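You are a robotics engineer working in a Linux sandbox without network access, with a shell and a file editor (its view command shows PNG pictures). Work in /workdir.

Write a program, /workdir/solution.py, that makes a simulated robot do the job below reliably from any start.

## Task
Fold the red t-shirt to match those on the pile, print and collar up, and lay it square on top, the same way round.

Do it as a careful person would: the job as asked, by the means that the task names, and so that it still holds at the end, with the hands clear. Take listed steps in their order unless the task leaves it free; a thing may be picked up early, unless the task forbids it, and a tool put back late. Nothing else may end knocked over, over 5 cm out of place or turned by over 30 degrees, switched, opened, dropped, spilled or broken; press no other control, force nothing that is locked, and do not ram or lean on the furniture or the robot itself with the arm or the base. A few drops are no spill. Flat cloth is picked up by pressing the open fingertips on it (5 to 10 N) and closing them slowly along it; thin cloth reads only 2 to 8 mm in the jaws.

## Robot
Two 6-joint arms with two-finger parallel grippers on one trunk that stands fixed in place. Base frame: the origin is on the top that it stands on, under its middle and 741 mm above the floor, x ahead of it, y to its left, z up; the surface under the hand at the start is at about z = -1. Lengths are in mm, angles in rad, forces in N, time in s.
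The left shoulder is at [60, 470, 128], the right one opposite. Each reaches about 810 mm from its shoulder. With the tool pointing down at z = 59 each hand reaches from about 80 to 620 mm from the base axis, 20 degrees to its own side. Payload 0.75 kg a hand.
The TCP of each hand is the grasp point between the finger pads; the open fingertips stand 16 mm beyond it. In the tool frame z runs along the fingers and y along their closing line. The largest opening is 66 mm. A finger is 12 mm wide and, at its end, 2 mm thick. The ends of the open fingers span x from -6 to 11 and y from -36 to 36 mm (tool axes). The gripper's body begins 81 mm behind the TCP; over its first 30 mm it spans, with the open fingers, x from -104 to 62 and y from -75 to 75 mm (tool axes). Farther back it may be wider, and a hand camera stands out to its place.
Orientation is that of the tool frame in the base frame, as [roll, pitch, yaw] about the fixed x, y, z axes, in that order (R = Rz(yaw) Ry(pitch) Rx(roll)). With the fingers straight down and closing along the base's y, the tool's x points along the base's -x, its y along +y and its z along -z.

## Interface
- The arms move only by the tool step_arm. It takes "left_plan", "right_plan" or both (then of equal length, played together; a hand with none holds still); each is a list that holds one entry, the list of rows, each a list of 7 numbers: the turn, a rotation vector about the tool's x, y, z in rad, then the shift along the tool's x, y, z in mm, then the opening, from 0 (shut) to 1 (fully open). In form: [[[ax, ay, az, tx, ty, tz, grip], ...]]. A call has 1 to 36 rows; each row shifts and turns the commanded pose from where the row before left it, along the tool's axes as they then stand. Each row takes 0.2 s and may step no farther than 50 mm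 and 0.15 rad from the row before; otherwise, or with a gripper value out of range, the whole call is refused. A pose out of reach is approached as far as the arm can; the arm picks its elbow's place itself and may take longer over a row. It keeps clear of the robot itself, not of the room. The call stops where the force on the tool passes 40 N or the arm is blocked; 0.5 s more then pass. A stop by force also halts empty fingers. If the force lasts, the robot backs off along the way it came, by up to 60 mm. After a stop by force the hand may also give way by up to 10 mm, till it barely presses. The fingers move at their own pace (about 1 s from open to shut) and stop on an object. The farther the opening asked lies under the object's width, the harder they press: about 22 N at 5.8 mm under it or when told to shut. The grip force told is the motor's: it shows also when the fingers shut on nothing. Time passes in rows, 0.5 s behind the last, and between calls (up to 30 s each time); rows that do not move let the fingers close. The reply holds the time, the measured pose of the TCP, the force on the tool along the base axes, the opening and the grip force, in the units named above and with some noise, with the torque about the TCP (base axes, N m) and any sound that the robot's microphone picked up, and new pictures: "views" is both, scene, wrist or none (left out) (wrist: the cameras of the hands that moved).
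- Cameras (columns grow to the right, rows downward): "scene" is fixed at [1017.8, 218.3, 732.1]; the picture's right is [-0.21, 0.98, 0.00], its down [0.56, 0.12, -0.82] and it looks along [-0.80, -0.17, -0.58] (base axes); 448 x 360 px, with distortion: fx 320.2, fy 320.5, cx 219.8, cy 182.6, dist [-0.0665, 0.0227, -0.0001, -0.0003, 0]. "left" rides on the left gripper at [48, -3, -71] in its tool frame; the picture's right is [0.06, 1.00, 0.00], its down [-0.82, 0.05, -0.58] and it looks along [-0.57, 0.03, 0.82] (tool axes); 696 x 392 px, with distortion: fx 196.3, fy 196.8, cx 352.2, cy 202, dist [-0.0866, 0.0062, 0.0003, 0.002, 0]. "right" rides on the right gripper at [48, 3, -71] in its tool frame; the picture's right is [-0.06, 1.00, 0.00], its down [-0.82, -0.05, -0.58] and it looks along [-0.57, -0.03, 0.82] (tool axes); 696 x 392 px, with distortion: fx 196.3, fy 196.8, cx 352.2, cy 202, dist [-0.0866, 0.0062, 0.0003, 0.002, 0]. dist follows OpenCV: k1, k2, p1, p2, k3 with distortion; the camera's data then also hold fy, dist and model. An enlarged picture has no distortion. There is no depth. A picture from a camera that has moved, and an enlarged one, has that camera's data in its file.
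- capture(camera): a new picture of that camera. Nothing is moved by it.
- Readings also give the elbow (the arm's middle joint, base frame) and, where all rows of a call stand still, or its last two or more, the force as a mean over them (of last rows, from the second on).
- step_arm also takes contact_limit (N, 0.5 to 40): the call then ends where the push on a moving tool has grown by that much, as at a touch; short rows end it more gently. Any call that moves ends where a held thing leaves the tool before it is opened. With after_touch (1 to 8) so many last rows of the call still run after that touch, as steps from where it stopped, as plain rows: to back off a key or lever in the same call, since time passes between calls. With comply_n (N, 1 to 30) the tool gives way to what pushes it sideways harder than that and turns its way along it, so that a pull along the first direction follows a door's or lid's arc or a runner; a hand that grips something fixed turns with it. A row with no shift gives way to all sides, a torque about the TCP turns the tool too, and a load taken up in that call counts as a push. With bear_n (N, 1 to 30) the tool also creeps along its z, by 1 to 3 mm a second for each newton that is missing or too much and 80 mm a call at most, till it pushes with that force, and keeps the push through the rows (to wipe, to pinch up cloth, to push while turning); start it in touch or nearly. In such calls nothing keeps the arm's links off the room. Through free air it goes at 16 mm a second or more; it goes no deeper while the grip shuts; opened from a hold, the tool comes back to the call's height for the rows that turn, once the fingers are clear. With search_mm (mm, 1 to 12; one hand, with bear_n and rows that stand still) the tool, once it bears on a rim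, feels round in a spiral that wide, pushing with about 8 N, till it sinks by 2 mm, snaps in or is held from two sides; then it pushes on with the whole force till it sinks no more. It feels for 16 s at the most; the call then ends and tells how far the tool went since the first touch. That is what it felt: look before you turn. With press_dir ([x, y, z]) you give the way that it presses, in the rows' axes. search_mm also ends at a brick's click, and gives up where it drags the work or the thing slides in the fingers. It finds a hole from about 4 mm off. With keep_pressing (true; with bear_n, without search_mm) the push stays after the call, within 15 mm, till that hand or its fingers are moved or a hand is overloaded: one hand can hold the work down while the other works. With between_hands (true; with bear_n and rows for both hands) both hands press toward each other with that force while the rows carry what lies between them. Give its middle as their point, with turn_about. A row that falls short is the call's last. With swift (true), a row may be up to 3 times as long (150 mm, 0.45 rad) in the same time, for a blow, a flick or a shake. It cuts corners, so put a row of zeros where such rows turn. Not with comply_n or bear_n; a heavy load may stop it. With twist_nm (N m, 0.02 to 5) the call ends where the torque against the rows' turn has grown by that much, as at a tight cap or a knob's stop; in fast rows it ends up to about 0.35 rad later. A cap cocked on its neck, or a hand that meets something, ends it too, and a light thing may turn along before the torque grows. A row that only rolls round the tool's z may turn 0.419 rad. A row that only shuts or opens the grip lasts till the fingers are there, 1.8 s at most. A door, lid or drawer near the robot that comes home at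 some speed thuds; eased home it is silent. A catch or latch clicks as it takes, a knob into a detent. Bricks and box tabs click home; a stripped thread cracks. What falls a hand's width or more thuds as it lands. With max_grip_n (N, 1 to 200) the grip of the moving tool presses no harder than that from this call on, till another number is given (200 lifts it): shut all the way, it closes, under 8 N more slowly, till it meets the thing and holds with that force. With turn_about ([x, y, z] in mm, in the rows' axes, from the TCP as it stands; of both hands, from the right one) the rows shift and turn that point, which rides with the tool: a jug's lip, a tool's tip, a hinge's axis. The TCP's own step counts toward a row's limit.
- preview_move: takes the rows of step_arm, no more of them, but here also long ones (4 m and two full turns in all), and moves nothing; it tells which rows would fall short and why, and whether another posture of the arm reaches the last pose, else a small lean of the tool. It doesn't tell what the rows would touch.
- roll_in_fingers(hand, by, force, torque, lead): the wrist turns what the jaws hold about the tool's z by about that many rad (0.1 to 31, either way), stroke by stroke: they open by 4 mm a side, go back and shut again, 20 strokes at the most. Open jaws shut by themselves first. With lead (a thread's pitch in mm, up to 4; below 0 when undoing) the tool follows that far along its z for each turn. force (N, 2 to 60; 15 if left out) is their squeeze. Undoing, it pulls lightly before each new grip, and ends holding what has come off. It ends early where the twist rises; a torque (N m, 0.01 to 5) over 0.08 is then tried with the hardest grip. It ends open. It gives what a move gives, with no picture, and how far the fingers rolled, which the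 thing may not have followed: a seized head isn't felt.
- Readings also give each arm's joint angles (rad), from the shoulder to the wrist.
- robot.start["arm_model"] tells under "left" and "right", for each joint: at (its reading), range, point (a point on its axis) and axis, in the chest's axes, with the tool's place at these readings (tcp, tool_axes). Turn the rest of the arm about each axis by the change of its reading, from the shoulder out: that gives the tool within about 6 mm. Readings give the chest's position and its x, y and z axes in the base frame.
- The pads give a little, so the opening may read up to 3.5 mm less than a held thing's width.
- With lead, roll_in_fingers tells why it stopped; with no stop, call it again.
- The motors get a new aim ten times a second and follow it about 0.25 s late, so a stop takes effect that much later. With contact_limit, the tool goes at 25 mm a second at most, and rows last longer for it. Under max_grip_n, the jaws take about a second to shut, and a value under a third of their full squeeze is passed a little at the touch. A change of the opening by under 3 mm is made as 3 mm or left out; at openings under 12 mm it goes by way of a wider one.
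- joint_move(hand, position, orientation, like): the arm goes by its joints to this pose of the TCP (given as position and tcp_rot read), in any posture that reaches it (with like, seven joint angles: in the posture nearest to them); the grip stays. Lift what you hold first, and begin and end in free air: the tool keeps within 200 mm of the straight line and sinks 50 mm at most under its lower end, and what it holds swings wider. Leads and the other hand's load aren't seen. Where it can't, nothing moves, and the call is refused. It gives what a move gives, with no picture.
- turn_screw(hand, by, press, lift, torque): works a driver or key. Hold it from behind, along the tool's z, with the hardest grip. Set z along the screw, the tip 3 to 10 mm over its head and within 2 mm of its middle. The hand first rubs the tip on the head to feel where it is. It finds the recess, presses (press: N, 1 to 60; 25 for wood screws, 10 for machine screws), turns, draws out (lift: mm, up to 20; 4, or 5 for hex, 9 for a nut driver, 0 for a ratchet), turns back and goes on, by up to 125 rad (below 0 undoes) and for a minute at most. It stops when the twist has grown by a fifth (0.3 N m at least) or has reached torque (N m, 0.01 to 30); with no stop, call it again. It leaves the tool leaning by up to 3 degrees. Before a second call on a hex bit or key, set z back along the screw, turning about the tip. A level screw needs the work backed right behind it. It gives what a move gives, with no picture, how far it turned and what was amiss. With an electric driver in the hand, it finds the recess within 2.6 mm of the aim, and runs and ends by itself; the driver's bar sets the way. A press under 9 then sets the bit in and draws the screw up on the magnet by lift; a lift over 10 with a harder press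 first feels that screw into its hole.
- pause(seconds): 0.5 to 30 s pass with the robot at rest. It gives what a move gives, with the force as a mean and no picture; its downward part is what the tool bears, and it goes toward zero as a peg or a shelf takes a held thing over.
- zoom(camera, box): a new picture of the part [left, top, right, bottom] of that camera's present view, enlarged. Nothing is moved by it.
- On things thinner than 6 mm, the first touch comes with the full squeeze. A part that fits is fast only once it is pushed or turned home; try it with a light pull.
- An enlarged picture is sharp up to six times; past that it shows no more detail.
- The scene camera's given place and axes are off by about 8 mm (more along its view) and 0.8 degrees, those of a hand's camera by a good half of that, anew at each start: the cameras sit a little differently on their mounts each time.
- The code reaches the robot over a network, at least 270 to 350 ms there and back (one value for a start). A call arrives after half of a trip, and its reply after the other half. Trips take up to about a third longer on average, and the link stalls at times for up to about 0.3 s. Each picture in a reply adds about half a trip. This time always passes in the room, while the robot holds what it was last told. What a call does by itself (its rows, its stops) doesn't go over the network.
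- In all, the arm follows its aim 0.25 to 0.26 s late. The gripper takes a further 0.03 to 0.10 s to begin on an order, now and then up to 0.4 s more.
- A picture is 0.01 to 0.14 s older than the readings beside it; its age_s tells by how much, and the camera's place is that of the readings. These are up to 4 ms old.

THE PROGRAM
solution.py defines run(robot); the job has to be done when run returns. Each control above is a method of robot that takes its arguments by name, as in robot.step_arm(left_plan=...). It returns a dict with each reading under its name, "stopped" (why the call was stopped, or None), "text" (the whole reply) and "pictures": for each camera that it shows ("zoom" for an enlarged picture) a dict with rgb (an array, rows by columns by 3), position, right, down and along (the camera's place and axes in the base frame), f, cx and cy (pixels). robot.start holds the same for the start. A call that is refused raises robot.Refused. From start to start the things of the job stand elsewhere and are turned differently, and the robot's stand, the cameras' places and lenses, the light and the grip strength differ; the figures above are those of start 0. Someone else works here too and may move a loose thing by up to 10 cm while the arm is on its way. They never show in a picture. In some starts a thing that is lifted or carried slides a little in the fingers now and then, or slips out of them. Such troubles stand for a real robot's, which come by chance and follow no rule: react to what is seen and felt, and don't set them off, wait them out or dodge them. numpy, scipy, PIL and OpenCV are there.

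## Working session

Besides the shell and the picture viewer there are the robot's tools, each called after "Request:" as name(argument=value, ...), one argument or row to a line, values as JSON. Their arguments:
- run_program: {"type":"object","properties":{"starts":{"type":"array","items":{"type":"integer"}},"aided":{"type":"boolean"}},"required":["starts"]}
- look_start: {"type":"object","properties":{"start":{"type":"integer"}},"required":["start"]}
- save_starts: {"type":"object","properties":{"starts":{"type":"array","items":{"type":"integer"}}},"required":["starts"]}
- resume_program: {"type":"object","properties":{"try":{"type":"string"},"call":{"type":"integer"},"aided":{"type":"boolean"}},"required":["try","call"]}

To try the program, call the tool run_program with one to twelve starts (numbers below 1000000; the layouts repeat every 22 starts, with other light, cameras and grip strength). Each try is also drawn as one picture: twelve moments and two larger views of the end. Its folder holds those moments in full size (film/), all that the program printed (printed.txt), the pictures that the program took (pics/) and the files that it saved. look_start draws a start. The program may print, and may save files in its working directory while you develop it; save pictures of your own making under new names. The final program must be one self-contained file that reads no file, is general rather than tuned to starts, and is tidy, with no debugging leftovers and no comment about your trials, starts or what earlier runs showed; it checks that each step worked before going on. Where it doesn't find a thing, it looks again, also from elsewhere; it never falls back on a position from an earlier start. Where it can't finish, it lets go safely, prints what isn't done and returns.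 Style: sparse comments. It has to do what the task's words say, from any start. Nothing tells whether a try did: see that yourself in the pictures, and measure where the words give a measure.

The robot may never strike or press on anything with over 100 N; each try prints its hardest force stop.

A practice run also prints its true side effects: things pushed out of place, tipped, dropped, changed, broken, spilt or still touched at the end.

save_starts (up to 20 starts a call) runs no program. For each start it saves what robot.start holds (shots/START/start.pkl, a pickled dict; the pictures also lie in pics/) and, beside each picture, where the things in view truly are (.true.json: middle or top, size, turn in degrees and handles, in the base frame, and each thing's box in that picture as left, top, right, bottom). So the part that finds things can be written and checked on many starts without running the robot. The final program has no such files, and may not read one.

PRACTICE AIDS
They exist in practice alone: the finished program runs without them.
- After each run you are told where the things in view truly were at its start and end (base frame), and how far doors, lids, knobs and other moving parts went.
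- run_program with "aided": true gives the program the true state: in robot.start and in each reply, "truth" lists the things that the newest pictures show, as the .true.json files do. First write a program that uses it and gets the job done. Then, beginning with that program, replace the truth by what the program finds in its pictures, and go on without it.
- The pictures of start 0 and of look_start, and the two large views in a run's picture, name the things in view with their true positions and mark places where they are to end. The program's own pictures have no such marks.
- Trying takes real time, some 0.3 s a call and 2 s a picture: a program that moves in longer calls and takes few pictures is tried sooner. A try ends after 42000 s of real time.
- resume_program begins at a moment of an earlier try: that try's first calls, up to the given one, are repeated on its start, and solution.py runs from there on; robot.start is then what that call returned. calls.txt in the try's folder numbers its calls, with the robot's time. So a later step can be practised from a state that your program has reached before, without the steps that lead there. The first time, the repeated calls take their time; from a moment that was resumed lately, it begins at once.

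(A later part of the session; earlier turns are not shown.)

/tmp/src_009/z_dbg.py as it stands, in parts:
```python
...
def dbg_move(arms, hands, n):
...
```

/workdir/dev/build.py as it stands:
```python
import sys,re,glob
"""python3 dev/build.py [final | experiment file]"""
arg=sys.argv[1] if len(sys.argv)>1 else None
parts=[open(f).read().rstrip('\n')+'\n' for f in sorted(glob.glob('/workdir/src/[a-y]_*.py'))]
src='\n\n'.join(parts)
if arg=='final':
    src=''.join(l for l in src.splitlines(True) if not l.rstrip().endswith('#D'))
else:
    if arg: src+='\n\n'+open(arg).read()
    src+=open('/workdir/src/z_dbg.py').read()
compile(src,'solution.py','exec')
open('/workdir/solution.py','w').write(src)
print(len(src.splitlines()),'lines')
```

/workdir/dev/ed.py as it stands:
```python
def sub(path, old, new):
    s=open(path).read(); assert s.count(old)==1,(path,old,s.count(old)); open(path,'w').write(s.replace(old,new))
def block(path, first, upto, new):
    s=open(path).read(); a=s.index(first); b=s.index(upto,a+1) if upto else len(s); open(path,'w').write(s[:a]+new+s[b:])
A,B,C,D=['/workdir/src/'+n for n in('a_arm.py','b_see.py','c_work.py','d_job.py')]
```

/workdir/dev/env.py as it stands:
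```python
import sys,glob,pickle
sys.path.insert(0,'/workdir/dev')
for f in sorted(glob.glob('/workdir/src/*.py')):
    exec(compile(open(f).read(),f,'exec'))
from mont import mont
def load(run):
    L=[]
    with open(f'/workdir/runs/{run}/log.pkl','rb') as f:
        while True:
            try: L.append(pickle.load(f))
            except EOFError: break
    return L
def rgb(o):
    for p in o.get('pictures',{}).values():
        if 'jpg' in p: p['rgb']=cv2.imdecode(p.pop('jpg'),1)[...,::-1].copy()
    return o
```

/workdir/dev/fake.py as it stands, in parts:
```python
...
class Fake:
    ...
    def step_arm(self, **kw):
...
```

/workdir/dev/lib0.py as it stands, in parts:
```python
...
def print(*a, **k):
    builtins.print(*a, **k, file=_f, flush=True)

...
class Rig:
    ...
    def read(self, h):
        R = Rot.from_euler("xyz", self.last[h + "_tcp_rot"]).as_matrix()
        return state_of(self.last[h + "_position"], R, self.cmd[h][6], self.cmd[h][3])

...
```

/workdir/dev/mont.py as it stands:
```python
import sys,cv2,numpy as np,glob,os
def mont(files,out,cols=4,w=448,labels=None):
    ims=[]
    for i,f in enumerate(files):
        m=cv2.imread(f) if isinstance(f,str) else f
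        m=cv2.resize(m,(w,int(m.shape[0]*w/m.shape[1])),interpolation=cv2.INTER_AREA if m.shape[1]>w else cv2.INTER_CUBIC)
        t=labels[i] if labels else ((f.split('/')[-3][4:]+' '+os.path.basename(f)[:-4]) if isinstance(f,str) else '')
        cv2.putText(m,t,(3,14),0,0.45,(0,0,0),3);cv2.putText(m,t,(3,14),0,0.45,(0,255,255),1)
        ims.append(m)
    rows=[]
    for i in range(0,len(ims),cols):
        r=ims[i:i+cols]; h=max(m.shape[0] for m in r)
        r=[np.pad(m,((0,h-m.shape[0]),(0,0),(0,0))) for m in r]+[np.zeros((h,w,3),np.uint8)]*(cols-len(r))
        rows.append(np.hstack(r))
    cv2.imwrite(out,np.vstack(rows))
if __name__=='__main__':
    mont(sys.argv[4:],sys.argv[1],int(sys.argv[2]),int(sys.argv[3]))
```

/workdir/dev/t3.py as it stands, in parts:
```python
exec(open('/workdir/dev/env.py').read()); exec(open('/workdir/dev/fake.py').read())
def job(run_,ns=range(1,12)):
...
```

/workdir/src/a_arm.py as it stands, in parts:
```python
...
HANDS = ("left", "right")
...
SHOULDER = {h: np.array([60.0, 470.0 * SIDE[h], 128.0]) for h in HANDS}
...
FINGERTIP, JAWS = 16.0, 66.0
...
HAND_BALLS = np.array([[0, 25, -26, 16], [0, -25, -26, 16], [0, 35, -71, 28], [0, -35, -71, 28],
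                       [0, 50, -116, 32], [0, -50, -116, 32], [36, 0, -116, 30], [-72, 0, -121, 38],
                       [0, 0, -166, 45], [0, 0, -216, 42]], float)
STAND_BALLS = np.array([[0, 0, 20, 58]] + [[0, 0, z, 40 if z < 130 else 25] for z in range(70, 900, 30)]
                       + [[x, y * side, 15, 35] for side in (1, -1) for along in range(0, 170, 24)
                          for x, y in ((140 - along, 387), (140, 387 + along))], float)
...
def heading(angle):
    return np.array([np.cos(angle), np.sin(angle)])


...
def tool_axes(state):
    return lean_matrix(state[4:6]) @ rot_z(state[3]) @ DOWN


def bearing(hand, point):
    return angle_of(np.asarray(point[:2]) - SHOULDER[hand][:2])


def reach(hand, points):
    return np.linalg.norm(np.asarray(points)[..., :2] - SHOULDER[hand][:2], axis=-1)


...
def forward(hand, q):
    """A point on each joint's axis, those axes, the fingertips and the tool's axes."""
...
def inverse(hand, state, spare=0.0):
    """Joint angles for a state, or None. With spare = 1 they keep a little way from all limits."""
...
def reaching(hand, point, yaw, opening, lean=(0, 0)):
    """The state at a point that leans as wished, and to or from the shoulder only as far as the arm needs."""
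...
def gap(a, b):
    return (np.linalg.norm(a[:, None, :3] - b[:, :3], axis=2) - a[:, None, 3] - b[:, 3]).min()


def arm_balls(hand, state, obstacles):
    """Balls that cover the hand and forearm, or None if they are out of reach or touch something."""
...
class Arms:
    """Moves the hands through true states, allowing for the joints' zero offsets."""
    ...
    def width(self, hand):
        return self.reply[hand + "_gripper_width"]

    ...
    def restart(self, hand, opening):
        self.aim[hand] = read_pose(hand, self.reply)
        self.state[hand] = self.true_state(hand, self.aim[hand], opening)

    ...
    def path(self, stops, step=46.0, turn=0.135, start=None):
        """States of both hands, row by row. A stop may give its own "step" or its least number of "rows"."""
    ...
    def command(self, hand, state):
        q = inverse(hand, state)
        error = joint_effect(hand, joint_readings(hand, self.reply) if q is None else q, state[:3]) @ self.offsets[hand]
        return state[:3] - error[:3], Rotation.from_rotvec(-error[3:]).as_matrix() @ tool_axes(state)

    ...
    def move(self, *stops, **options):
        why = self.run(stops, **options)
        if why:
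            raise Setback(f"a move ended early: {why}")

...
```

```bash
cd /workdir; for s in 2 113 10 15 119 123 121 14; do echo == $s; grep -E "shove|^look|^\[\(|RESYNC" runs/010_start$s/verbose.txt | grep -v "| r .*| r" | sed -E 's/array\(//; s/([0-9]\.[0-9][0-9])[0-9]+/\1/g; s/ +/ /g' | cut -c1-250 | grep -v "| l.*| r"; done
```

```text
== 2
look 11 area 27525.0 pile [372. 448.] -167.0 207 228 36
shove {'left': [381.60, 566.30, 8.68, -1.34, 0.07 , -0.34 , 1. ])} 373 78 [336. 243.] -195.0
[16] shove<experiment t=69.8 real=114 rows=32 | l [410 371 89] e[ -7 -2 -10] F[ 0 0 -4] w65.5
look 19 area 28168.75 pile [352. 254.] 171.0 207 225 36
[([348, 254], 173), ([340, 262], 170)]
shove {'left': [423.61, 357.38 , 8.68, -1.73, -0.05, -0.34, 1. ])} 100 77 [349. 239.] 165.0
[21] shove<experiment t=95.0 real=142 rows=20 | l [438 364 89] e[ -7 0 -13] F[ 1 -1 -4] w65.5
look 24 area 28143.75 pile [353. 247.] 168.0 207 225 36
[([348, 248], 170), ([341, 258], 168)]
shove {'left': [428.47, 347.47, 8.68, -1.77, -0.07, -0.34, 1. ])} 90 67 [349. 233.] 163.0
[26] shove<experiment t=120.2 real=170 rows=20 | l [443 354 89] e[ -6 -1 -14] F[ 0 0 -3] w65.5
look 29 area 28256.25 pile [353. 243.] 166.0 206 225 36
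[([348, 243], 168), ([342, 256], 165)]
== 113
look 11 area 28668.75 pile [392. 345.] -158.0 201 218 36
shove {'left': [380.84, 460.24, 3.97, -1.18 , 0.13, -0.32 , 1. ])} 265 1 [389. 155.] -204.0
[16] shove<experiment t=69.3 real=114 rows=32 | l [476 271 84] e[ -5 0 -15] F[ 3 -1 -3] w63.7
look 19 area 29206.25 pile [411. 165.] 161.0 208 225 36
[([412, 162], 163), ([404, 176], 162)]
shove {'left': [407.71, 45.43, 3.97, 1.23, 0.01, 0.04 , 1. ])} 195 12 [399. 340.] 207.0
[21] shove<experiment t=94.7 real=145 rows=32 | l [496 228 84] e[ -4 3 -18] F[ 1 1 -4] w63.7
look 24 area 29143.75 pile [396. 330.] -157.0 209 230 36
[([401, 328], 204), ([390, 317], 202)]
== 10
look 11 area 28156.25 pile [311. 379.] -169.0 206 228 34
shove {'left': [311.53 , 494.28, 11.60, -1.37 , 0.06, -0.34, 1. ])} 276 124 [316. 274.] -186.0
[16] shove<experiment t=66.4 real=101 rows=24 | l [354 414 92] e[ -6 -4 -10] F[ 0 0 -3] w65.5
look 19 area 28687.5 pile [322. 288.] 178.0 209 226 34
[([322, 289], 180), ([314, 292], 179)]
shove {'left': [378.85 , 401.04, 11.60, -1.59, -0.00 , -0.34, 1. ])} 145 121 [320. 273.] 173.0
[21] shove<experiment t=91.1 real=127 rows=20 | l [392 410 92] e[ -5 -2 -12] F[ 0 1 -4] w65.5
look 24 area 28468.75 pile [321. 281.] 178.0 208 227 34
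[([321, 281], 179), ([313, 285], 178)]
shove {'left': [446.15, 329.65, 11.60, -3.14 , -0.34, 0.01, 1. ])} 134 90 [176. 208.] 218.0
[27] shove<experiment t=121.1 real=160 rows=32 | l [264 345 92] e[-4 -1 -7] F[ 0 0 -3] w65.5
look 30 area 28662.5 pile [159. 240.] -146.0 207 229 32
[([162, 240], 216), ([157, 238], 214)]
shove {'left': [ 47.97, 181.99 , 11.60, 0.60, 0.28 , 0.19, 1. ])} 209 71 [343. 341.] -140.0
[32] shove<experiment t=146.8 real=192 rows=32 | l [216 253 92] e[ 0 3 -6] F[ 0 0 -3] w65.5
look 35 area 28437.5 pile [332. 347.] -142.0 205 229 34
[([333, 346], 220), ([330, 345], 219)]
shove {'left': [358.96, 225.17 , 11.60, -0.90 , -0.21, 0.27, 1. ])} 60 28 [314. 388.] -153.0
[37] shove<experiment t=169.0 real=216 rows=20 | l [330 237 92] e[ -1 2 -11] F[ 2 0 -4] w65.5
look 40 area 28893.75 pile [320. 388.] -155.0 207 231 32
[([322, 386], 207), ([316, 386], 205)]
shove {'left': [456.77, 392.45, 11.60, -2.70 , -0.31, -0.14, 1. ])} 27 15 [306. 383.] -161.0
[42] shove<experiment t=193.8 real=241 rows=20 | l [471 383 92] e[ -2 -3 -17] F[ 1 0 -4] w65.5
look 45 area 28781.25 pile [317. 385.] -156.0 207 231 32
[([318, 383], 205), ([313, 384], 204)]
== 15
look 11 area 27556.25 pile [393. 468.] 176.0 206 221 38
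shove {'left': [406.10, 580.49, 8.08, -1.63, -0.02, -0.34, 1. ])} 394 1 [343. 173.] 165.0
[16] shove<experiment t=71.2 real=99 rows=36 | l [386 309 88] e[ -4 0 -10] F[ 1 0 -4] w63.4
look 19 area 27762.5 pile [360. 195.] 171.0 206 225 36
[([357, 189], 172), ([351, 205], 171)]
shove {'left': [367.57, 78.77, 8.08, 1.41, 0.05, 0.34 , 1. ])} 275 50 [363. 464.] 154.0
[21] shove<experiment t=97.6 real=132 rows=36 | l [322 324 88] e[-4 2 -8] F[ 0 -1 -4] w66.0
look 24 area 27875.0 pile [411. 422.] 147.0 207 213 40
[([414, 417], 148), ([409, 418], 149)]
shove {'left': [538.60, 403.17, 8.08, -0.57, -0.29, 0.19, 1. ])} 71 41 [371. 441.] 164.0
[26] shove<experiment t=120.8 real=158 rows=24 | l [527 452 88] e[ -4 1 -13] F[-2 0 -2] w66.0
look 29 area 27906.25 pile [357. 445.] 159.0 191 190 66
[([364, 454], 160), ([358, 460], 161)]
shove {'left': [369.55 , 326.85, 8.08, 1.20, 0.12, 0.32, 1. ])} 52 30 [365. 474.] 170.0
[31] shove<experiment t=141.9 real=182 rows=20 | l [396 331 88] e[-7 4 -9] F[ 1 1 -3] w66.0
look 34 area 28031.25 pile [360. 456.] 163.0 196 197 62
[([367, 465], 164), ([360, 473], 165)]
== 119
look 11 area 28287.5 pile [ 212. -261.] -16.0 206 226 34
shove {'right': [ 234.23, -384.22, 4.42, 1.30, 0.09, 0.33, 1. ])} 132 26 [ 214. -187.] 13.0
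[16] shove<experiment t=67.2 real=106 rows=24 right hand out of reach, approached as far as the arm can: row 4 (row 4: the arm would meet the robot's body; | r [ 299 -314 84] e[ -71 -107 -45] F[0 0 3] w65.7
 if j.awkwardness(j.pile) < (50 if k else 0) or not j.shove(j.awkwardness, keep): break
 File "solution.py", line 1123, in shove
== 123
look 11 area 25375.0 pile [ 200. -198.] -33.0 199 210 38
shove {'right': [ 136.33, -287.39, -2.34, 1.00, 0.02, 0.04 , 1. ])} 90 0 [287. -76.] -21.0
[16] shove<experiment t=70.0 real=115 rows=28 | r [ 231 -204 78] e[ 1 -6 -6] F[ 0 0 -4] w65.9
look 19 area 26443.75 pile [264. -78.] -17.0 202 220 34
[([273, -78], -15), ([278, -96], -19)]
shove {'left': [315.94 , 21.95, -2.34, -1.86, -0.10, -0.33, 1. ])} 139 18 [ 213. -186.] -34.0
[21] shove<experiment t=95.5 real=145 rows=28 | l [309 -81 78] e[ 0 4 -25] F[ 1 -2 -3] w65.5
look 24 area 26893.75 pile [ 220. -167.] -39.0 204 220 32
[([230, -172], -38), ([238, -176], -38)]
shove {'right': [269.09, -62.82, -2.34, 0.89, -0.21, -0.27, 1. ])} 39 7 [ 203. -191.] -33.0
[26] shove<experiment t=119.8 real=171 rows=20 | r [257 -58 78] e[ 1 -6 -17] F[ 0 1 -4] w65.9
look 29 area 25356.25 pile [ 207. -192.] -38.0 201 218 36
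[([214, -196], -39), ([222, -201], -39)]
== 121
look 11 area 28050.0 pile [321. 454.] 180.0 205 225 38
shove {'left': [324.75 , 566.42, 6.32, -1.57, -0.00, -0.34, 1. ])} 357 27 [307. 199.] 174.0
[16] shove<experiment t=69.4 real=112 rows=32 | l [325 341 86] e[-7 -2 -6] F[ 0 0 -4] w66.0
look 19 area 28825.0 pile [326. 223.] 180.0 208 225 36
[([330, 217], 182), ([322, 229], 180)]
shove {'left': [379.71, 336.72, 6.32, -1.56, 0.00, -0.34, 1. ])} 66 16 [323. 193.] 169.0
[21] shove<experiment t=94.3 real=139 rows=20 | l [404 323 86] e[ -7 0 -11] F[ 0 0 -3] w66.0
look 24 area 28725.0 pile [328. 207.] 174.0 206 226 36
[([332, 200], 176), ([324, 218], 173)]
== 14
look 11 area 28243.75 pile [225. 198.] 150.0 205 226 36
shove {'left': [118.08, 259.34, 1.70, -0.52, 0.30 , -0.17, 1. ])} 71 0 [290. 161.] 150.0
[16] shove<experiment t=65.1 real=92 rows=24 | l [157 237 82] e[ 2 4 -7] F[ 1 0 -4] w66.1
look 19 area 29162.5 pile [290. 160.] 150.0 206 226 36
[([294, 157], 150), ([284, 153], 148)]
shove {'left': [396.64, 98.37, 1.70, -3.63, -0.17, 0.09, 1. ])} 76 1 [225. 197.] 150.0
[22] shove<experiment t=93.1 real=124 rows=24 | l [358 121 82] e[ -2 3 -17] F[ 0 -1 -4] w66.1
look 25 area 28643.75 pile [230. 190.] 151.0 206 226 36
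[([234, 188], 152), ([231, 182], 148)]
```

View /workdir/runs/010_start15/film.png

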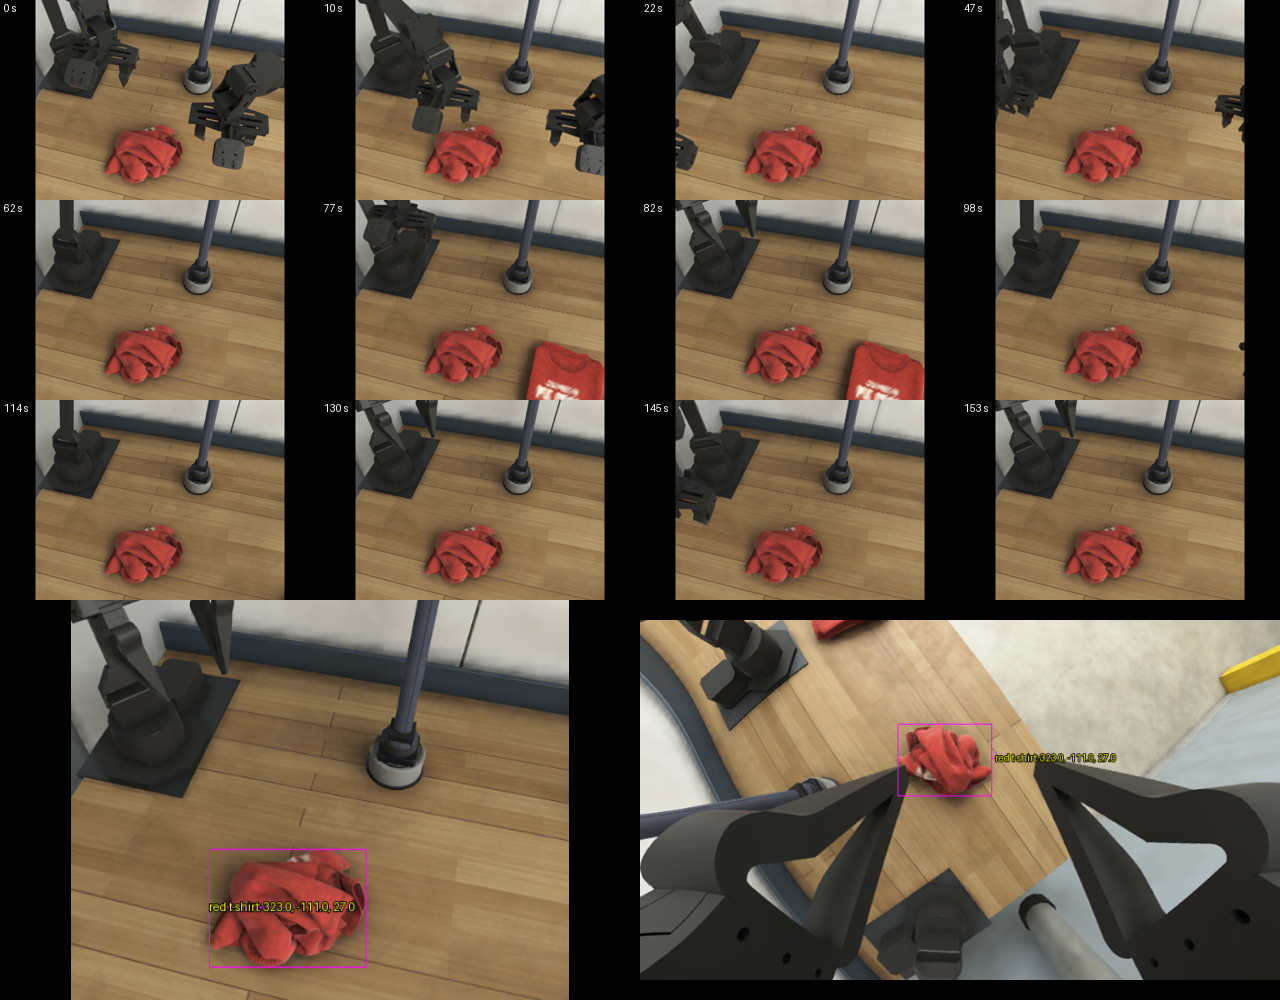

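```bash
cd /workdir && grep -l preview runs/*/calls.txt; grep -h -i -m5 "preview\|would" runs/00[34]*/printed.txt | cut -c1-700; grep -n preview dev/*.py | cut -c1-220
```

```text
runs/004_start0/calls.txt
{'stopped': None, 'text': 'right hand would fall short: row 2 (row 2: joint 5 at its end (1 is at the shoulder); short by 479.0 mm and 0.0 rad; no clear posture reaches the last pose from here)', 'right hand would fall short': 'row 2 (row 2: joint 5 at its end (1 is at the shoulder); short by 479.0 mm and 0.0 rad; no clear posture reaches the last pose from here)', 'truth': [{'name': 'red t-shirt', 'centre': [428.0, -251.0, 29.0], 'corners': [[515.0, -352.0, 14.0], [445.0, -146.0, 12.0], [318.0, -208.0, 5.0], [421.0, -351.0, 8.0]], 'top_z': 87.0, 'own_corners': [[504.0, -277.0, 0.0], [441.0, -223.0, 3.0], [446.0, -166.0, 0.0], [477.0, -344.0, 0.0]], 'lies_open': 0.18, 'neck': [331.0, -220.0,
```

```bash
cd /workdir && python3 - <<'E'
exec(open('/workdir/dev/ed.py').read())
block(A,"    def run(self, stops","    def move(self",'''    def encode(self, rows, hands):
        """The robot's plans for states that follow one another, and the poses in which they end."""
        plans, aim = {h + "_plan": [[]] for h in hands}, dict(self.aim)
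        for row, h in itertools.product(rows, hands):
            (p0, r0), (p1, r1) = aim[h], self.command(h, row[h])
            shift = r0.T @ (p1 - p0 - FINGERTIP * (r1 - r0)[:, 2])
            numbers = [*Rotation.from_matrix(r0.T @ r1).as_rotvec(), *shift, np.clip(row[h][6], 0, 1)]
            plans[h + "_plan"][0].append([float(n) for n in numbers])
            aim[h] = p1, r1
        return plans, aim

    def run(self, stops, **options):
        """Plays the stops, and returns why the robot ended them early, or None."""
        hands = [h for h in HANDS if any(h in stop for stop in stops)]
        rows = self.path(stops)
        while rows:
            now, rows = rows[:36], rows[36:]
            plans, aim = self.encode(now, hands)
            self.reply = self.robot.step_arm(**plans, **options | ({"views": "none"} if rows else {}))
            self.aim, self.state = aim, dict(now[-1])
            dbg_move(self, hands, len(now))  #D
            why = self.reply["stopped"] or ("out of reach" if "out of reach" in self.reply["text"] else None)
            if why:
                for h in hands:
                    self.restart(h, min(self.width(h) / JAWS, 1.0) if self.width(h) > 18 else 0.0)
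                return why
        return None

''')
E
cat > dev/e7.py <<'E'
def experiment(robot):
    arms = Arms(robot.robot)
    rng = np.random.default_rng(int(os.getcwd().split('start')[-1]))
    out = []; t0 = time.time()
    while time.time() - t0 < 100:
        h = 'left'
        if rng.random() < .7:
            p = SHOULDER[h][:2] + rng.uniform(140, 300) * heading(rng.uniform(-1.9, .3))
        else:
            p = rng.uniform(70, 200) * heading(rng.uniform(-.9, 1.6))
        z = rng.choice([-5, -5, 10, 30, 60, 120, 300, 480])
        s = np.array([*p, z, bearing(h, p) + rng.uniform(-2.8, 2.8), *rng.uniform(0, .6) * heading(rng.uniform(0, 7)), rng.choice([0, .65, 1])])
        if inverse(h, s, 1) is None: continue
        try:
            rows = [{h: reaching(h, [330, 330, 200], s[3], s[6])}, {h: s}]
            o = robot.robot.preview_move(**arms.encode(rows, [h])[0])
        except Exception as e:
            out.append((s, 'EXC ' + str(e))); continue
        out.append((s, o['text']))
    pickle.dump(out, open('prev.pkl', 'wb')); print(len(out))
E
python3 dev/build.py dev/e7.py
```

```text
1287 lines
```

Request:
run_program(
  starts=[2,113,10,15],
  aided=true,
)

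```text
start 2: the program ran to its end; ended at 107 s after 307 calls; force stops 0; side effects: none; picture: runs/011_start2/film.png
truly, at the start (base frame, mm): red t-shirt middle [293.0, -14.0, 30.0], its own corners (two of the hem, then the upper outer ends) [[359.0, -60.0, 2.0], [313.0, 10.0, 5.0], [334.0, 63.0, 1.0], [314.0, -116.0, 1.0]], the middle of its top edge [208.0, 44.0, 9.0], 18% lying open; folded red t-shirt middle [367.0, 448.0, 31.0], turned 106.0 degrees; folded red t-shirt middle [358.0, 437.0, 10.0], turned 103.0 degrees
truly, at the end (base frame, mm): red t-shirt middle [293.0, -14.0, 30.0], its own corners (two of the hem, then the upper outer ends) [[359.0, -60.0, 2.0], [313.0, 10.0, 5.0], [334.0, 63.0, 1.0], [314.0, -116.0, 1.0]], the middle of its top edge [208.0, 44.0, 9.0], 18% lying open; folded red t-shirt middle [367.0, 448.0, 31.0], turned 106.0 degrees; folded red t-shirt middle [358.0, 437.0, 10.0], turned 103.0 degrees
307
real 100 s

start 113: the program ran to its end; ended at 109 s after 298 calls; force stops 0; side effects: none; picture: runs/011_start113/film.png
truly, at the start (base frame, mm): red t-shirt middle [319.0, -258.0, 24.0], its own corners (two of the hem, then the upper outer ends) [[399.0, -271.0, -4.0], [328.0, -229.0, -1.0], [323.0, -172.0, -5.0], [383.0, -342.0, -5.0]], the middle of its top edge [219.0, -244.0, 3.0], 18% lying open; folded red t-shirt middle [402.0, 345.0, 25.0], turned 113.0 degrees; folded red t-shirt middle [394.0, 337.0, 4.0], turned 111.0 degrees
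truly, at the end (base frame, mm): red t-shirt middle [319.0, -258.0, 24.0], its own corners (two of the hem, then the upper outer ends) [[399.0, -271.0, -4.0], [328.0, -229.0, -1.0], [323.0, -172.0, -5.0], [383.0, -342.0, -5.0]], the middle of its top edge [219.0, -244.0, 3.0], 18% lying open; folded red t-shirt middle [402.0, 345.0, 25.0], turned 113.0 degrees; folded red t-shirt middle [394.0, 337.0, 4.0], turned 111.0 degrees
298
real 100 s

start 10: the program ran to its end; ended at 104 s after 323 calls; force stops 0; side effects: none; picture: runs/011_start10/film.png
truly, at the start (base frame, mm): red t-shirt middle [341.0, 15.0, 29.0], its own corners (two of the hem, then the upper outer ends) [[421.0, 6.0, 1.0], [348.0, 45.0, 4.0], [341.0, 102.0, 0.0], [409.0, -65.0, 0.0]], the middle of its top edge [240.0, 25.0, 9.0], 17% lying open; folded red t-shirt middle [311.0, 380.0, 30.0], turned 103.0 degrees; folded red t-shirt middle [301.0, 367.0, 10.0], turned 100.0 degrees
truly, at the end (base frame, mm): red t-shirt middle [341.0, 15.0, 29.0], its own corners (two of the hem, then the upper outer ends) [[421.0, 6.0, 1.0], [348.0, 45.0, 4.0], [341.0, 102.0, 0.0], [409.0, -65.0, 0.0]], the middle of its top edge [240.0, 25.0, 9.0], 17% lying open; folded red t-shirt middle [311.0, 380.0, 30.0], turned 103.0 degrees; folded red t-shirt middle [301.0, 367.0, 10.0], turned 100.0 degrees
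323
real 100 s

start 15: the program ran to its end; ended at 111 s after 306 calls; force stops 0; side effects: none; picture: runs/011_start15/film.png
truly, at the start (base frame, mm): red t-shirt middle [323.0, -111.0, 27.0], its own corners (two of the hem, then the upper outer ends) [[402.0, -128.0, -2.0], [333.0, -82.0, 1.0], [332.0, -25.0, -2.0], [383.0, -198.0, -2.0]], the middle of its top edge [223.0, -91.0, 6.0], 18% lying open; folded red t-shirt middle [395.0, 464.0, 28.0], turned 88.0 degrees; folded red t-shirt middle [386.0, 462.0, 7.0], turned 86.0 degrees
truly, at the end (base frame, mm): red t-shirt middle [323.0, -111.0, 27.0], its own corners (two of the hem, then the upper outer ends) [[402.0, -128.0, -2.0], [333.0, -82.0, 1.0], [332.0, -25.0, -2.0], [383.0, -198.0, -2.0]], the middle of its top edge [223.0, -91.0, 6.0], 18% lying open; folded red t-shirt middle [395.0, 464.0, 28.0], turned 88.0 degrees; folded red t-shirt middle [386.0, 462.0, 7.0], turned 86.0 degrees
306
real 100 s
```

```bash
cd /workdir && python3 - <<'E'
exec(open('dev/env.py').read())
import re,collections
R=sum([pickle.load(open(f,'rb')) for f in glob.glob('runs/011_*/prev.pkl')],[])
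c=collections.Counter((re.sub(r'[\d.]+ (mm|rad)','#',t)[:170], arm_balls('left',s,STAND_BALLS) is not None) for s,t in R)
for k,v in c.most_common(14): print(v,k)
n=0
for s,t in R:
    if 'short' in t and 'fall short' in t and arm_balls('left',s,STAND_BALLS) is not None and n<40:
        n+=1; print(s.round(1), round(reach('left',s)), re.findall(r'short by [\d.]+',t))
E
```

```text
862 ('every row is in reach', True)
114 ('left hand would fall short: row 1, 2 (row 1: joint 6 at its end (1 is at the shoulder); short by # and #; another posture of the arm reaches the last pose)', True)
87 ("left hand would fall short: row 2 (row 2: the arm would meet the robot's body; short by # and #; no clear posture reaches the last pose from here; it does with the tool t", False)
69 ('every row is in reach', False)
28 ("left hand would fall short: row 2 (row 2: the arm would meet the robot's body; short by # and #; no clear posture reaches the last pose from here)", False)
20 ('left hand would fall short: row 1, 2 (row 1: joint 6 at its end (1 is at the shoulder); short by # and #; no clear posture reaches the last pose from here; it does with t', False)
19 ("left hand would fall short: row 2 (row 2: the arm would meet the robot's body; short by # and #; no clear posture reaches the last pose from here; it does with the tool t", True)
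16 ('left hand would fall short: row 1, 2 (row 1: joint 6 at its end (1 is at the shoulder); short by # and #; another posture of the arm reaches the last pose)', False)
7 ('left hand would fall short: row 1, 2 (row 1: joint 6 at its end (1 is at the shoulder); short by # and #; no clear posture reaches the last pose from here)', False)
5 ('left hand would fall short: row 2 (row 2: joint 6 at its end (1 is at the shoulder); short by # and #; another posture of the arm reaches the last pose)', True)
3 ("left hand would fall short: row 2 (row 2: the arm would meet the robot's body; short by # and #; no clear posture reaches the last pose from here)", True)
1 ("left hand would fall short: row 2 (row 2: the arm would meet the robot's body; short by # and #; another posture of the arm reaches the last pose)", False)
1 ('left hand would fall short: row 1, 2 (row 1: joint 6 at its end (1 is at the shoulder); short by # and #; no clear posture reaches the last pose from here; it does with t', True)
1 ('left hand would fall short: row 2 (row 2: joint 6 at its end (1 is at the shoulder); short by # and #; no clear posture reaches the last pose from here; it does with the ', False)
[266.7 522.1  -5.    2.2   0.3   0.1   1. ] 213 ['short by 15.0']
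[123.6 209.6  -5.   -3.7  -0.1   0.1   1. ] 268 ['short by 44.0']
[107.5 155.4  -5.   -3.6   0.   -0.    0.6] 318 ['short by 44.0']
[204.1 391.6 480.   -3.2   0.5  -0.2   0.6] 164 ['short by 48.0']
[ 31.4 199.3 300.   -3.8   0.1   0.    1. ] 272 ['short by 44.0']
[105.5 277.1  60.   -3.6  -0.1  -0.    0.6] 198 ['short by 44.0']
[ 47.9 189.2  10.   -3.2  -0.1   0.    0. ] 281 ['short by 51.0']
[ -2.6 192.6 300.   -4.4  -0.    0.1   1. ] 284 ['short by 44.0']
[ 86.8 162.2  10.   -3.7   0.2  -0.    0.6] 309 ['short by 44.0']
[ 49.3 316.1 300.   -3.2   0.6  -0.1   0. ] 154 ['short by 48.0']
[ -0.2 237.1  60.   -3.8  -0.1  -0.2   1. ] 241 ['short by 44.0']
[277.  454.1  10.   -1.3   0.6   0.1   1. ] 218 ['short by 23.0']
[ 99.7 133.7 120.   -3.5   0.1  -0.5   0.6] 339 ['short by 44.0']
[174.9 287.7  10.   -3.6  -0.   -0.1   1. ] 216 ['short by 44.0']
[310.3 419.   60.   -2.9   0.1  -0.6   0.6] 255 ['short by 63.0']
[ 17.3 307.3 120.   -3.6  -0.5   0.2   0. ] 168 ['short by 44.0']
[ 59.5 201.9 300.   -3.2   0.2  -0.2   1. ] 268 ['short by 48.0']
[ 39.6 161.9 120.   -4.2   0.1   0.    0. ] 309 ['short by 44.0']
[261.  515.4  -5.   -0.1   0.4  -0.1   1. ] 206 ['short by 26.0']
[ 45.  201.3  60.   -3.4  -0.   -0.    0. ] 269 ['short by 44.0']
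[224.4 476.8  30.   -0.9   0.3   0.    0. ] 165 ['short by 30.0']
[127.5 -12.5  -5.   -4.1  -0.4   0.2   1. ] 487 ['short by 44.0']
[ 57.5 202.9 300.   -3.8  -0.4  -0.1   1. ] 267 ['short by 44.0']
[ 11.  155.9 120.   -4.2  -0.2   0.3   0. ] 318 ['short by 44.0']
[141.6 138.1 300.   -3.9   0.3   0.1   1. ] 342 ['short by 44.0']
[ 74.3 296.3  60.   -3.2  -0.3   0.4   1. ] 174 ['short by 48.0']
[ 64.8 191.7  60.   -3.3  -0.1  -0.    0.6] 278 ['short by 44.0']
[86.6 91.3 -5.  -3.6 -0.1  0.1  0. ] 380 ['short by 44.0']
[141.4  99.4 300.   -4.1   0.3   0.1   0. ] 379 ['short by 44.0']
[142.5 318.3  60.   -3.5  -0.   -0.    0.6] 173 ['short by 44.0']
[ 76.  268.1  60.   -4.    0.2   0.    1. ] 203 ['short by 44.0']
[83.1 53.8 60.  -3.7  0.1 -0.5  0.6] 417 ['short by 44.0']
[ 49.3 287.7  30.   -4.4   0.2   0.    0.6] 183 ['short by 44.0']
[277.1 297.3  -5.   -3.4  -0.3   0.4   0.6] 277 ['short by 44.0']
[  4.8 174.8  30.    0.9   0.1  -0.5   1. ] 300 ['short by 38.0']
[231.6 236.8 120.   -3.2   0.6   0.    1. ] 290 ['short by 48.0']
[155.1  56.5  -5.   -3.9   0.2   0.1   0.6] 424 ['short by 44.0']
[ 54.5 329.3  60.   -2.5   0.2   0.1   0.6] 141 ['short by 31.0']
[270.5 309.2 120.   -3.3   0.4   0.2   0.6] 265 ['short by 44.0']
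[ 62.3 313.5 300.   -3.6   0.4   0.1   0.6] 156 ['short by 44.0']
```

```bash
cd /workdir && python3 - <<'E'
exec(open('dev/env.py').read())
import re
R=sum([pickle.load(open(f,'rb')) for f in glob.glob('runs/011_*/prev.pkl')],[])
R=[(s,'body' in t,t) for s,t in R if 'joint 6' not in t]
h='left'
def parts(s):
    q=inverse(h,s); joints=forward(h,q)[0]
    tool=np.c_[s[:3]+HAND_BALLS[:,:3]@tool_axes(s).T,HAND_BALLS[:,3]]
    return tool,joints
for s,b,t in R:
    if b and arm_balls(h,s,STAND_BALLS) is not None:
        tool,j=parts(s)
        d=np.linalg.norm(tool[:,:2]-SHOULDER[h][:2],axis=1)-tool[:,3]; k=d.argmin()
        up=np.c_[np.linspace(j[1],j[2],6),[55,35,30,30,30,35]]
        print(s.round(1),re.findall(r'short by ([\d.]+)',t),'ball',k,'d',d[k].round(),'z',tool[k,2].round(),'base',round(gap(tool,np.array([[60,470,35,85]]))),'upper',round(gap(tool,up)),'stand',round(gap(tool,STAND_BALLS)))
y=np.array([b for s,b,t in R]); base=np.array([arm_balls(h,s,STAND_BALLS) is None for s,b,t in R])
T=np.array([parts(s)[0] for s,b,t in R])
res=[]
for x in (50,60,70,80):
  for z in range(10,140,15):
    for r in range(70,140,5):
        hit=base|((np.linalg.norm(T[...,:3]-[x,470,z],axis=2)-T[...,3]-r).min(1)<5)
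        res.append(((y&~hit).sum()*6+(hit&~y).sum(),(y&~hit).sum(),(hit&~y).sum(),x,z,r))
for r in sorted(res)[:8]: print(*r)
E
```

```text
[266.7 522.1  -5.    2.2   0.3   0.1   1. ] ['15.0'] ball 4 d 100.0 z 89.0 base 26 upper 51 stand 23
[277.  454.1  10.   -1.3   0.6   0.1   1. ] ['23.0'] ball 9 d 68.0 z 193.0 base 14 upper 30 stand 9
[261.  515.4  -5.   -0.1   0.4  -0.1   1. ] ['26.0'] ball 9 d 80.0 z 189.0 base 24 upper 40 stand 14
[224.4 476.8  30.   -0.9   0.3   0.    0. ] ['30.0'] ball 9 d 54.0 z 234.0 base 14 upper 7 stand 15
[ 54.5 329.3  60.   -2.5   0.2   0.1   0.6] ['31.0'] ball 5 d 93.0 z 174.0 base 34 upper 43 stand 30
[241.4 478.8  -5.    1.4   0.1   0.    0.6] ['8.0'] ball 4 d 92.0 z 107.0 base 27 upper 39 stand 15
[184.1 388.9  60.   -1.4   0.   -0.    0. ] ['5.0'] ball 5 d 86.0 z 176.0 base 40 upper 40 stand 23
[107.  286.   -5.   -1.4  -0.1  -0.3   0.6] ['8.0'] ball 9 d 95.0 z 201.0 base 25 upper 46 stand 23
[211.4 471.8  30.    1.8  -0.   -0.1   0. ] ['17.0'] ball 4 d 71.0 z 147.0 base 22 upper 18 stand 13
[168.9 380.5  60.   -2.4   0.2   0.4   0. ] ['18.0'] ball 5 d 77.0 z 172.0 base 28 upper 30 stand 21
[ 54.4 323.1  -5.   -1.9   0.1   0.1   1. ] ['65.0'] ball 6 d 90.0 z 113.0 base 28 upper 36 stand 6
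[200.  492.8  60.    1.5  -0.1  -0.    0.6] ['16.0'] ball 4 d 71.0 z 180.0 base 30 upper 29 stand 32
[105.1 336.5  30.   -0.6   0.5   0.2   0.6] ['10.0'] ball 4 d 89.0 z 151.0 base 30 upper 37 stand 11
[214.7 376.2  -5.   -0.    0.3  -0.    1. ] ['6.0'] ball 9 d 89.0 z 204.0 base 26 upper 45 stand 12
[191.5 300.3  10.   -2.4   0.3  -0.2   0.6] ['7.0'] ball 5 d 97.0 z 99.0 base 27 upper 45 stand 6
[222.6 455.9  10.    2.   -0.   -0.    0.6] ['15.0'] ball 4 d 91.0 z 127.0 base 29 upper 36 stand 14
[  4.7 290.7  -5.    0.2  -0.   -0.1   0. ] ['57.0'] ball 4 d 108.0 z 108.0 base 41 upper 54 stand 13
[181.6 331.7  -5.   -1.    0.6   0.1   1. ] ['24.0'] ball 6 d 91.0 z 81.0 base 15 upper 45 stand 9
[226.4 415.4  60.    0.4   0.5  -0.3   1. ] ['10.0'] ball 9 d 26.0 z 241.0 base 24 upper 8 stand 36
[ -9.7 262.6  -5.    0.6   0.1  -0.4   0. ] ['94.0'] ball 7 d 85.0 z 96.0 base 15 upper 34 stand 12
[236.  410.2  30.    1.7   0.4   0.1   0.6] ['12.0'] ball 9 d 76.0 z 229.0 base 23 upper 26 stand 14
[ 56.5 286.6  30.   -0.1  -0.2  -0.4   1. ] ['33.0'] ball 4 d 66.0 z 118.0 base 11 upper 11 stand 17
[131.2 345.6  60.   -2.9   0.1   0.4   0.6] ['3.0'] ball 5 d 100.0 z 183.0 base 39 upper 49 stand 32
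94 2 82 50 25 125
95 3 77 50 10 130
97 1 91 50 10 135
97 4 73 60 25 115
100 2 88 50 40 120
100 4 76 50 40 115
101 0 101 60 40 120
101 4 77 50 55 110
```

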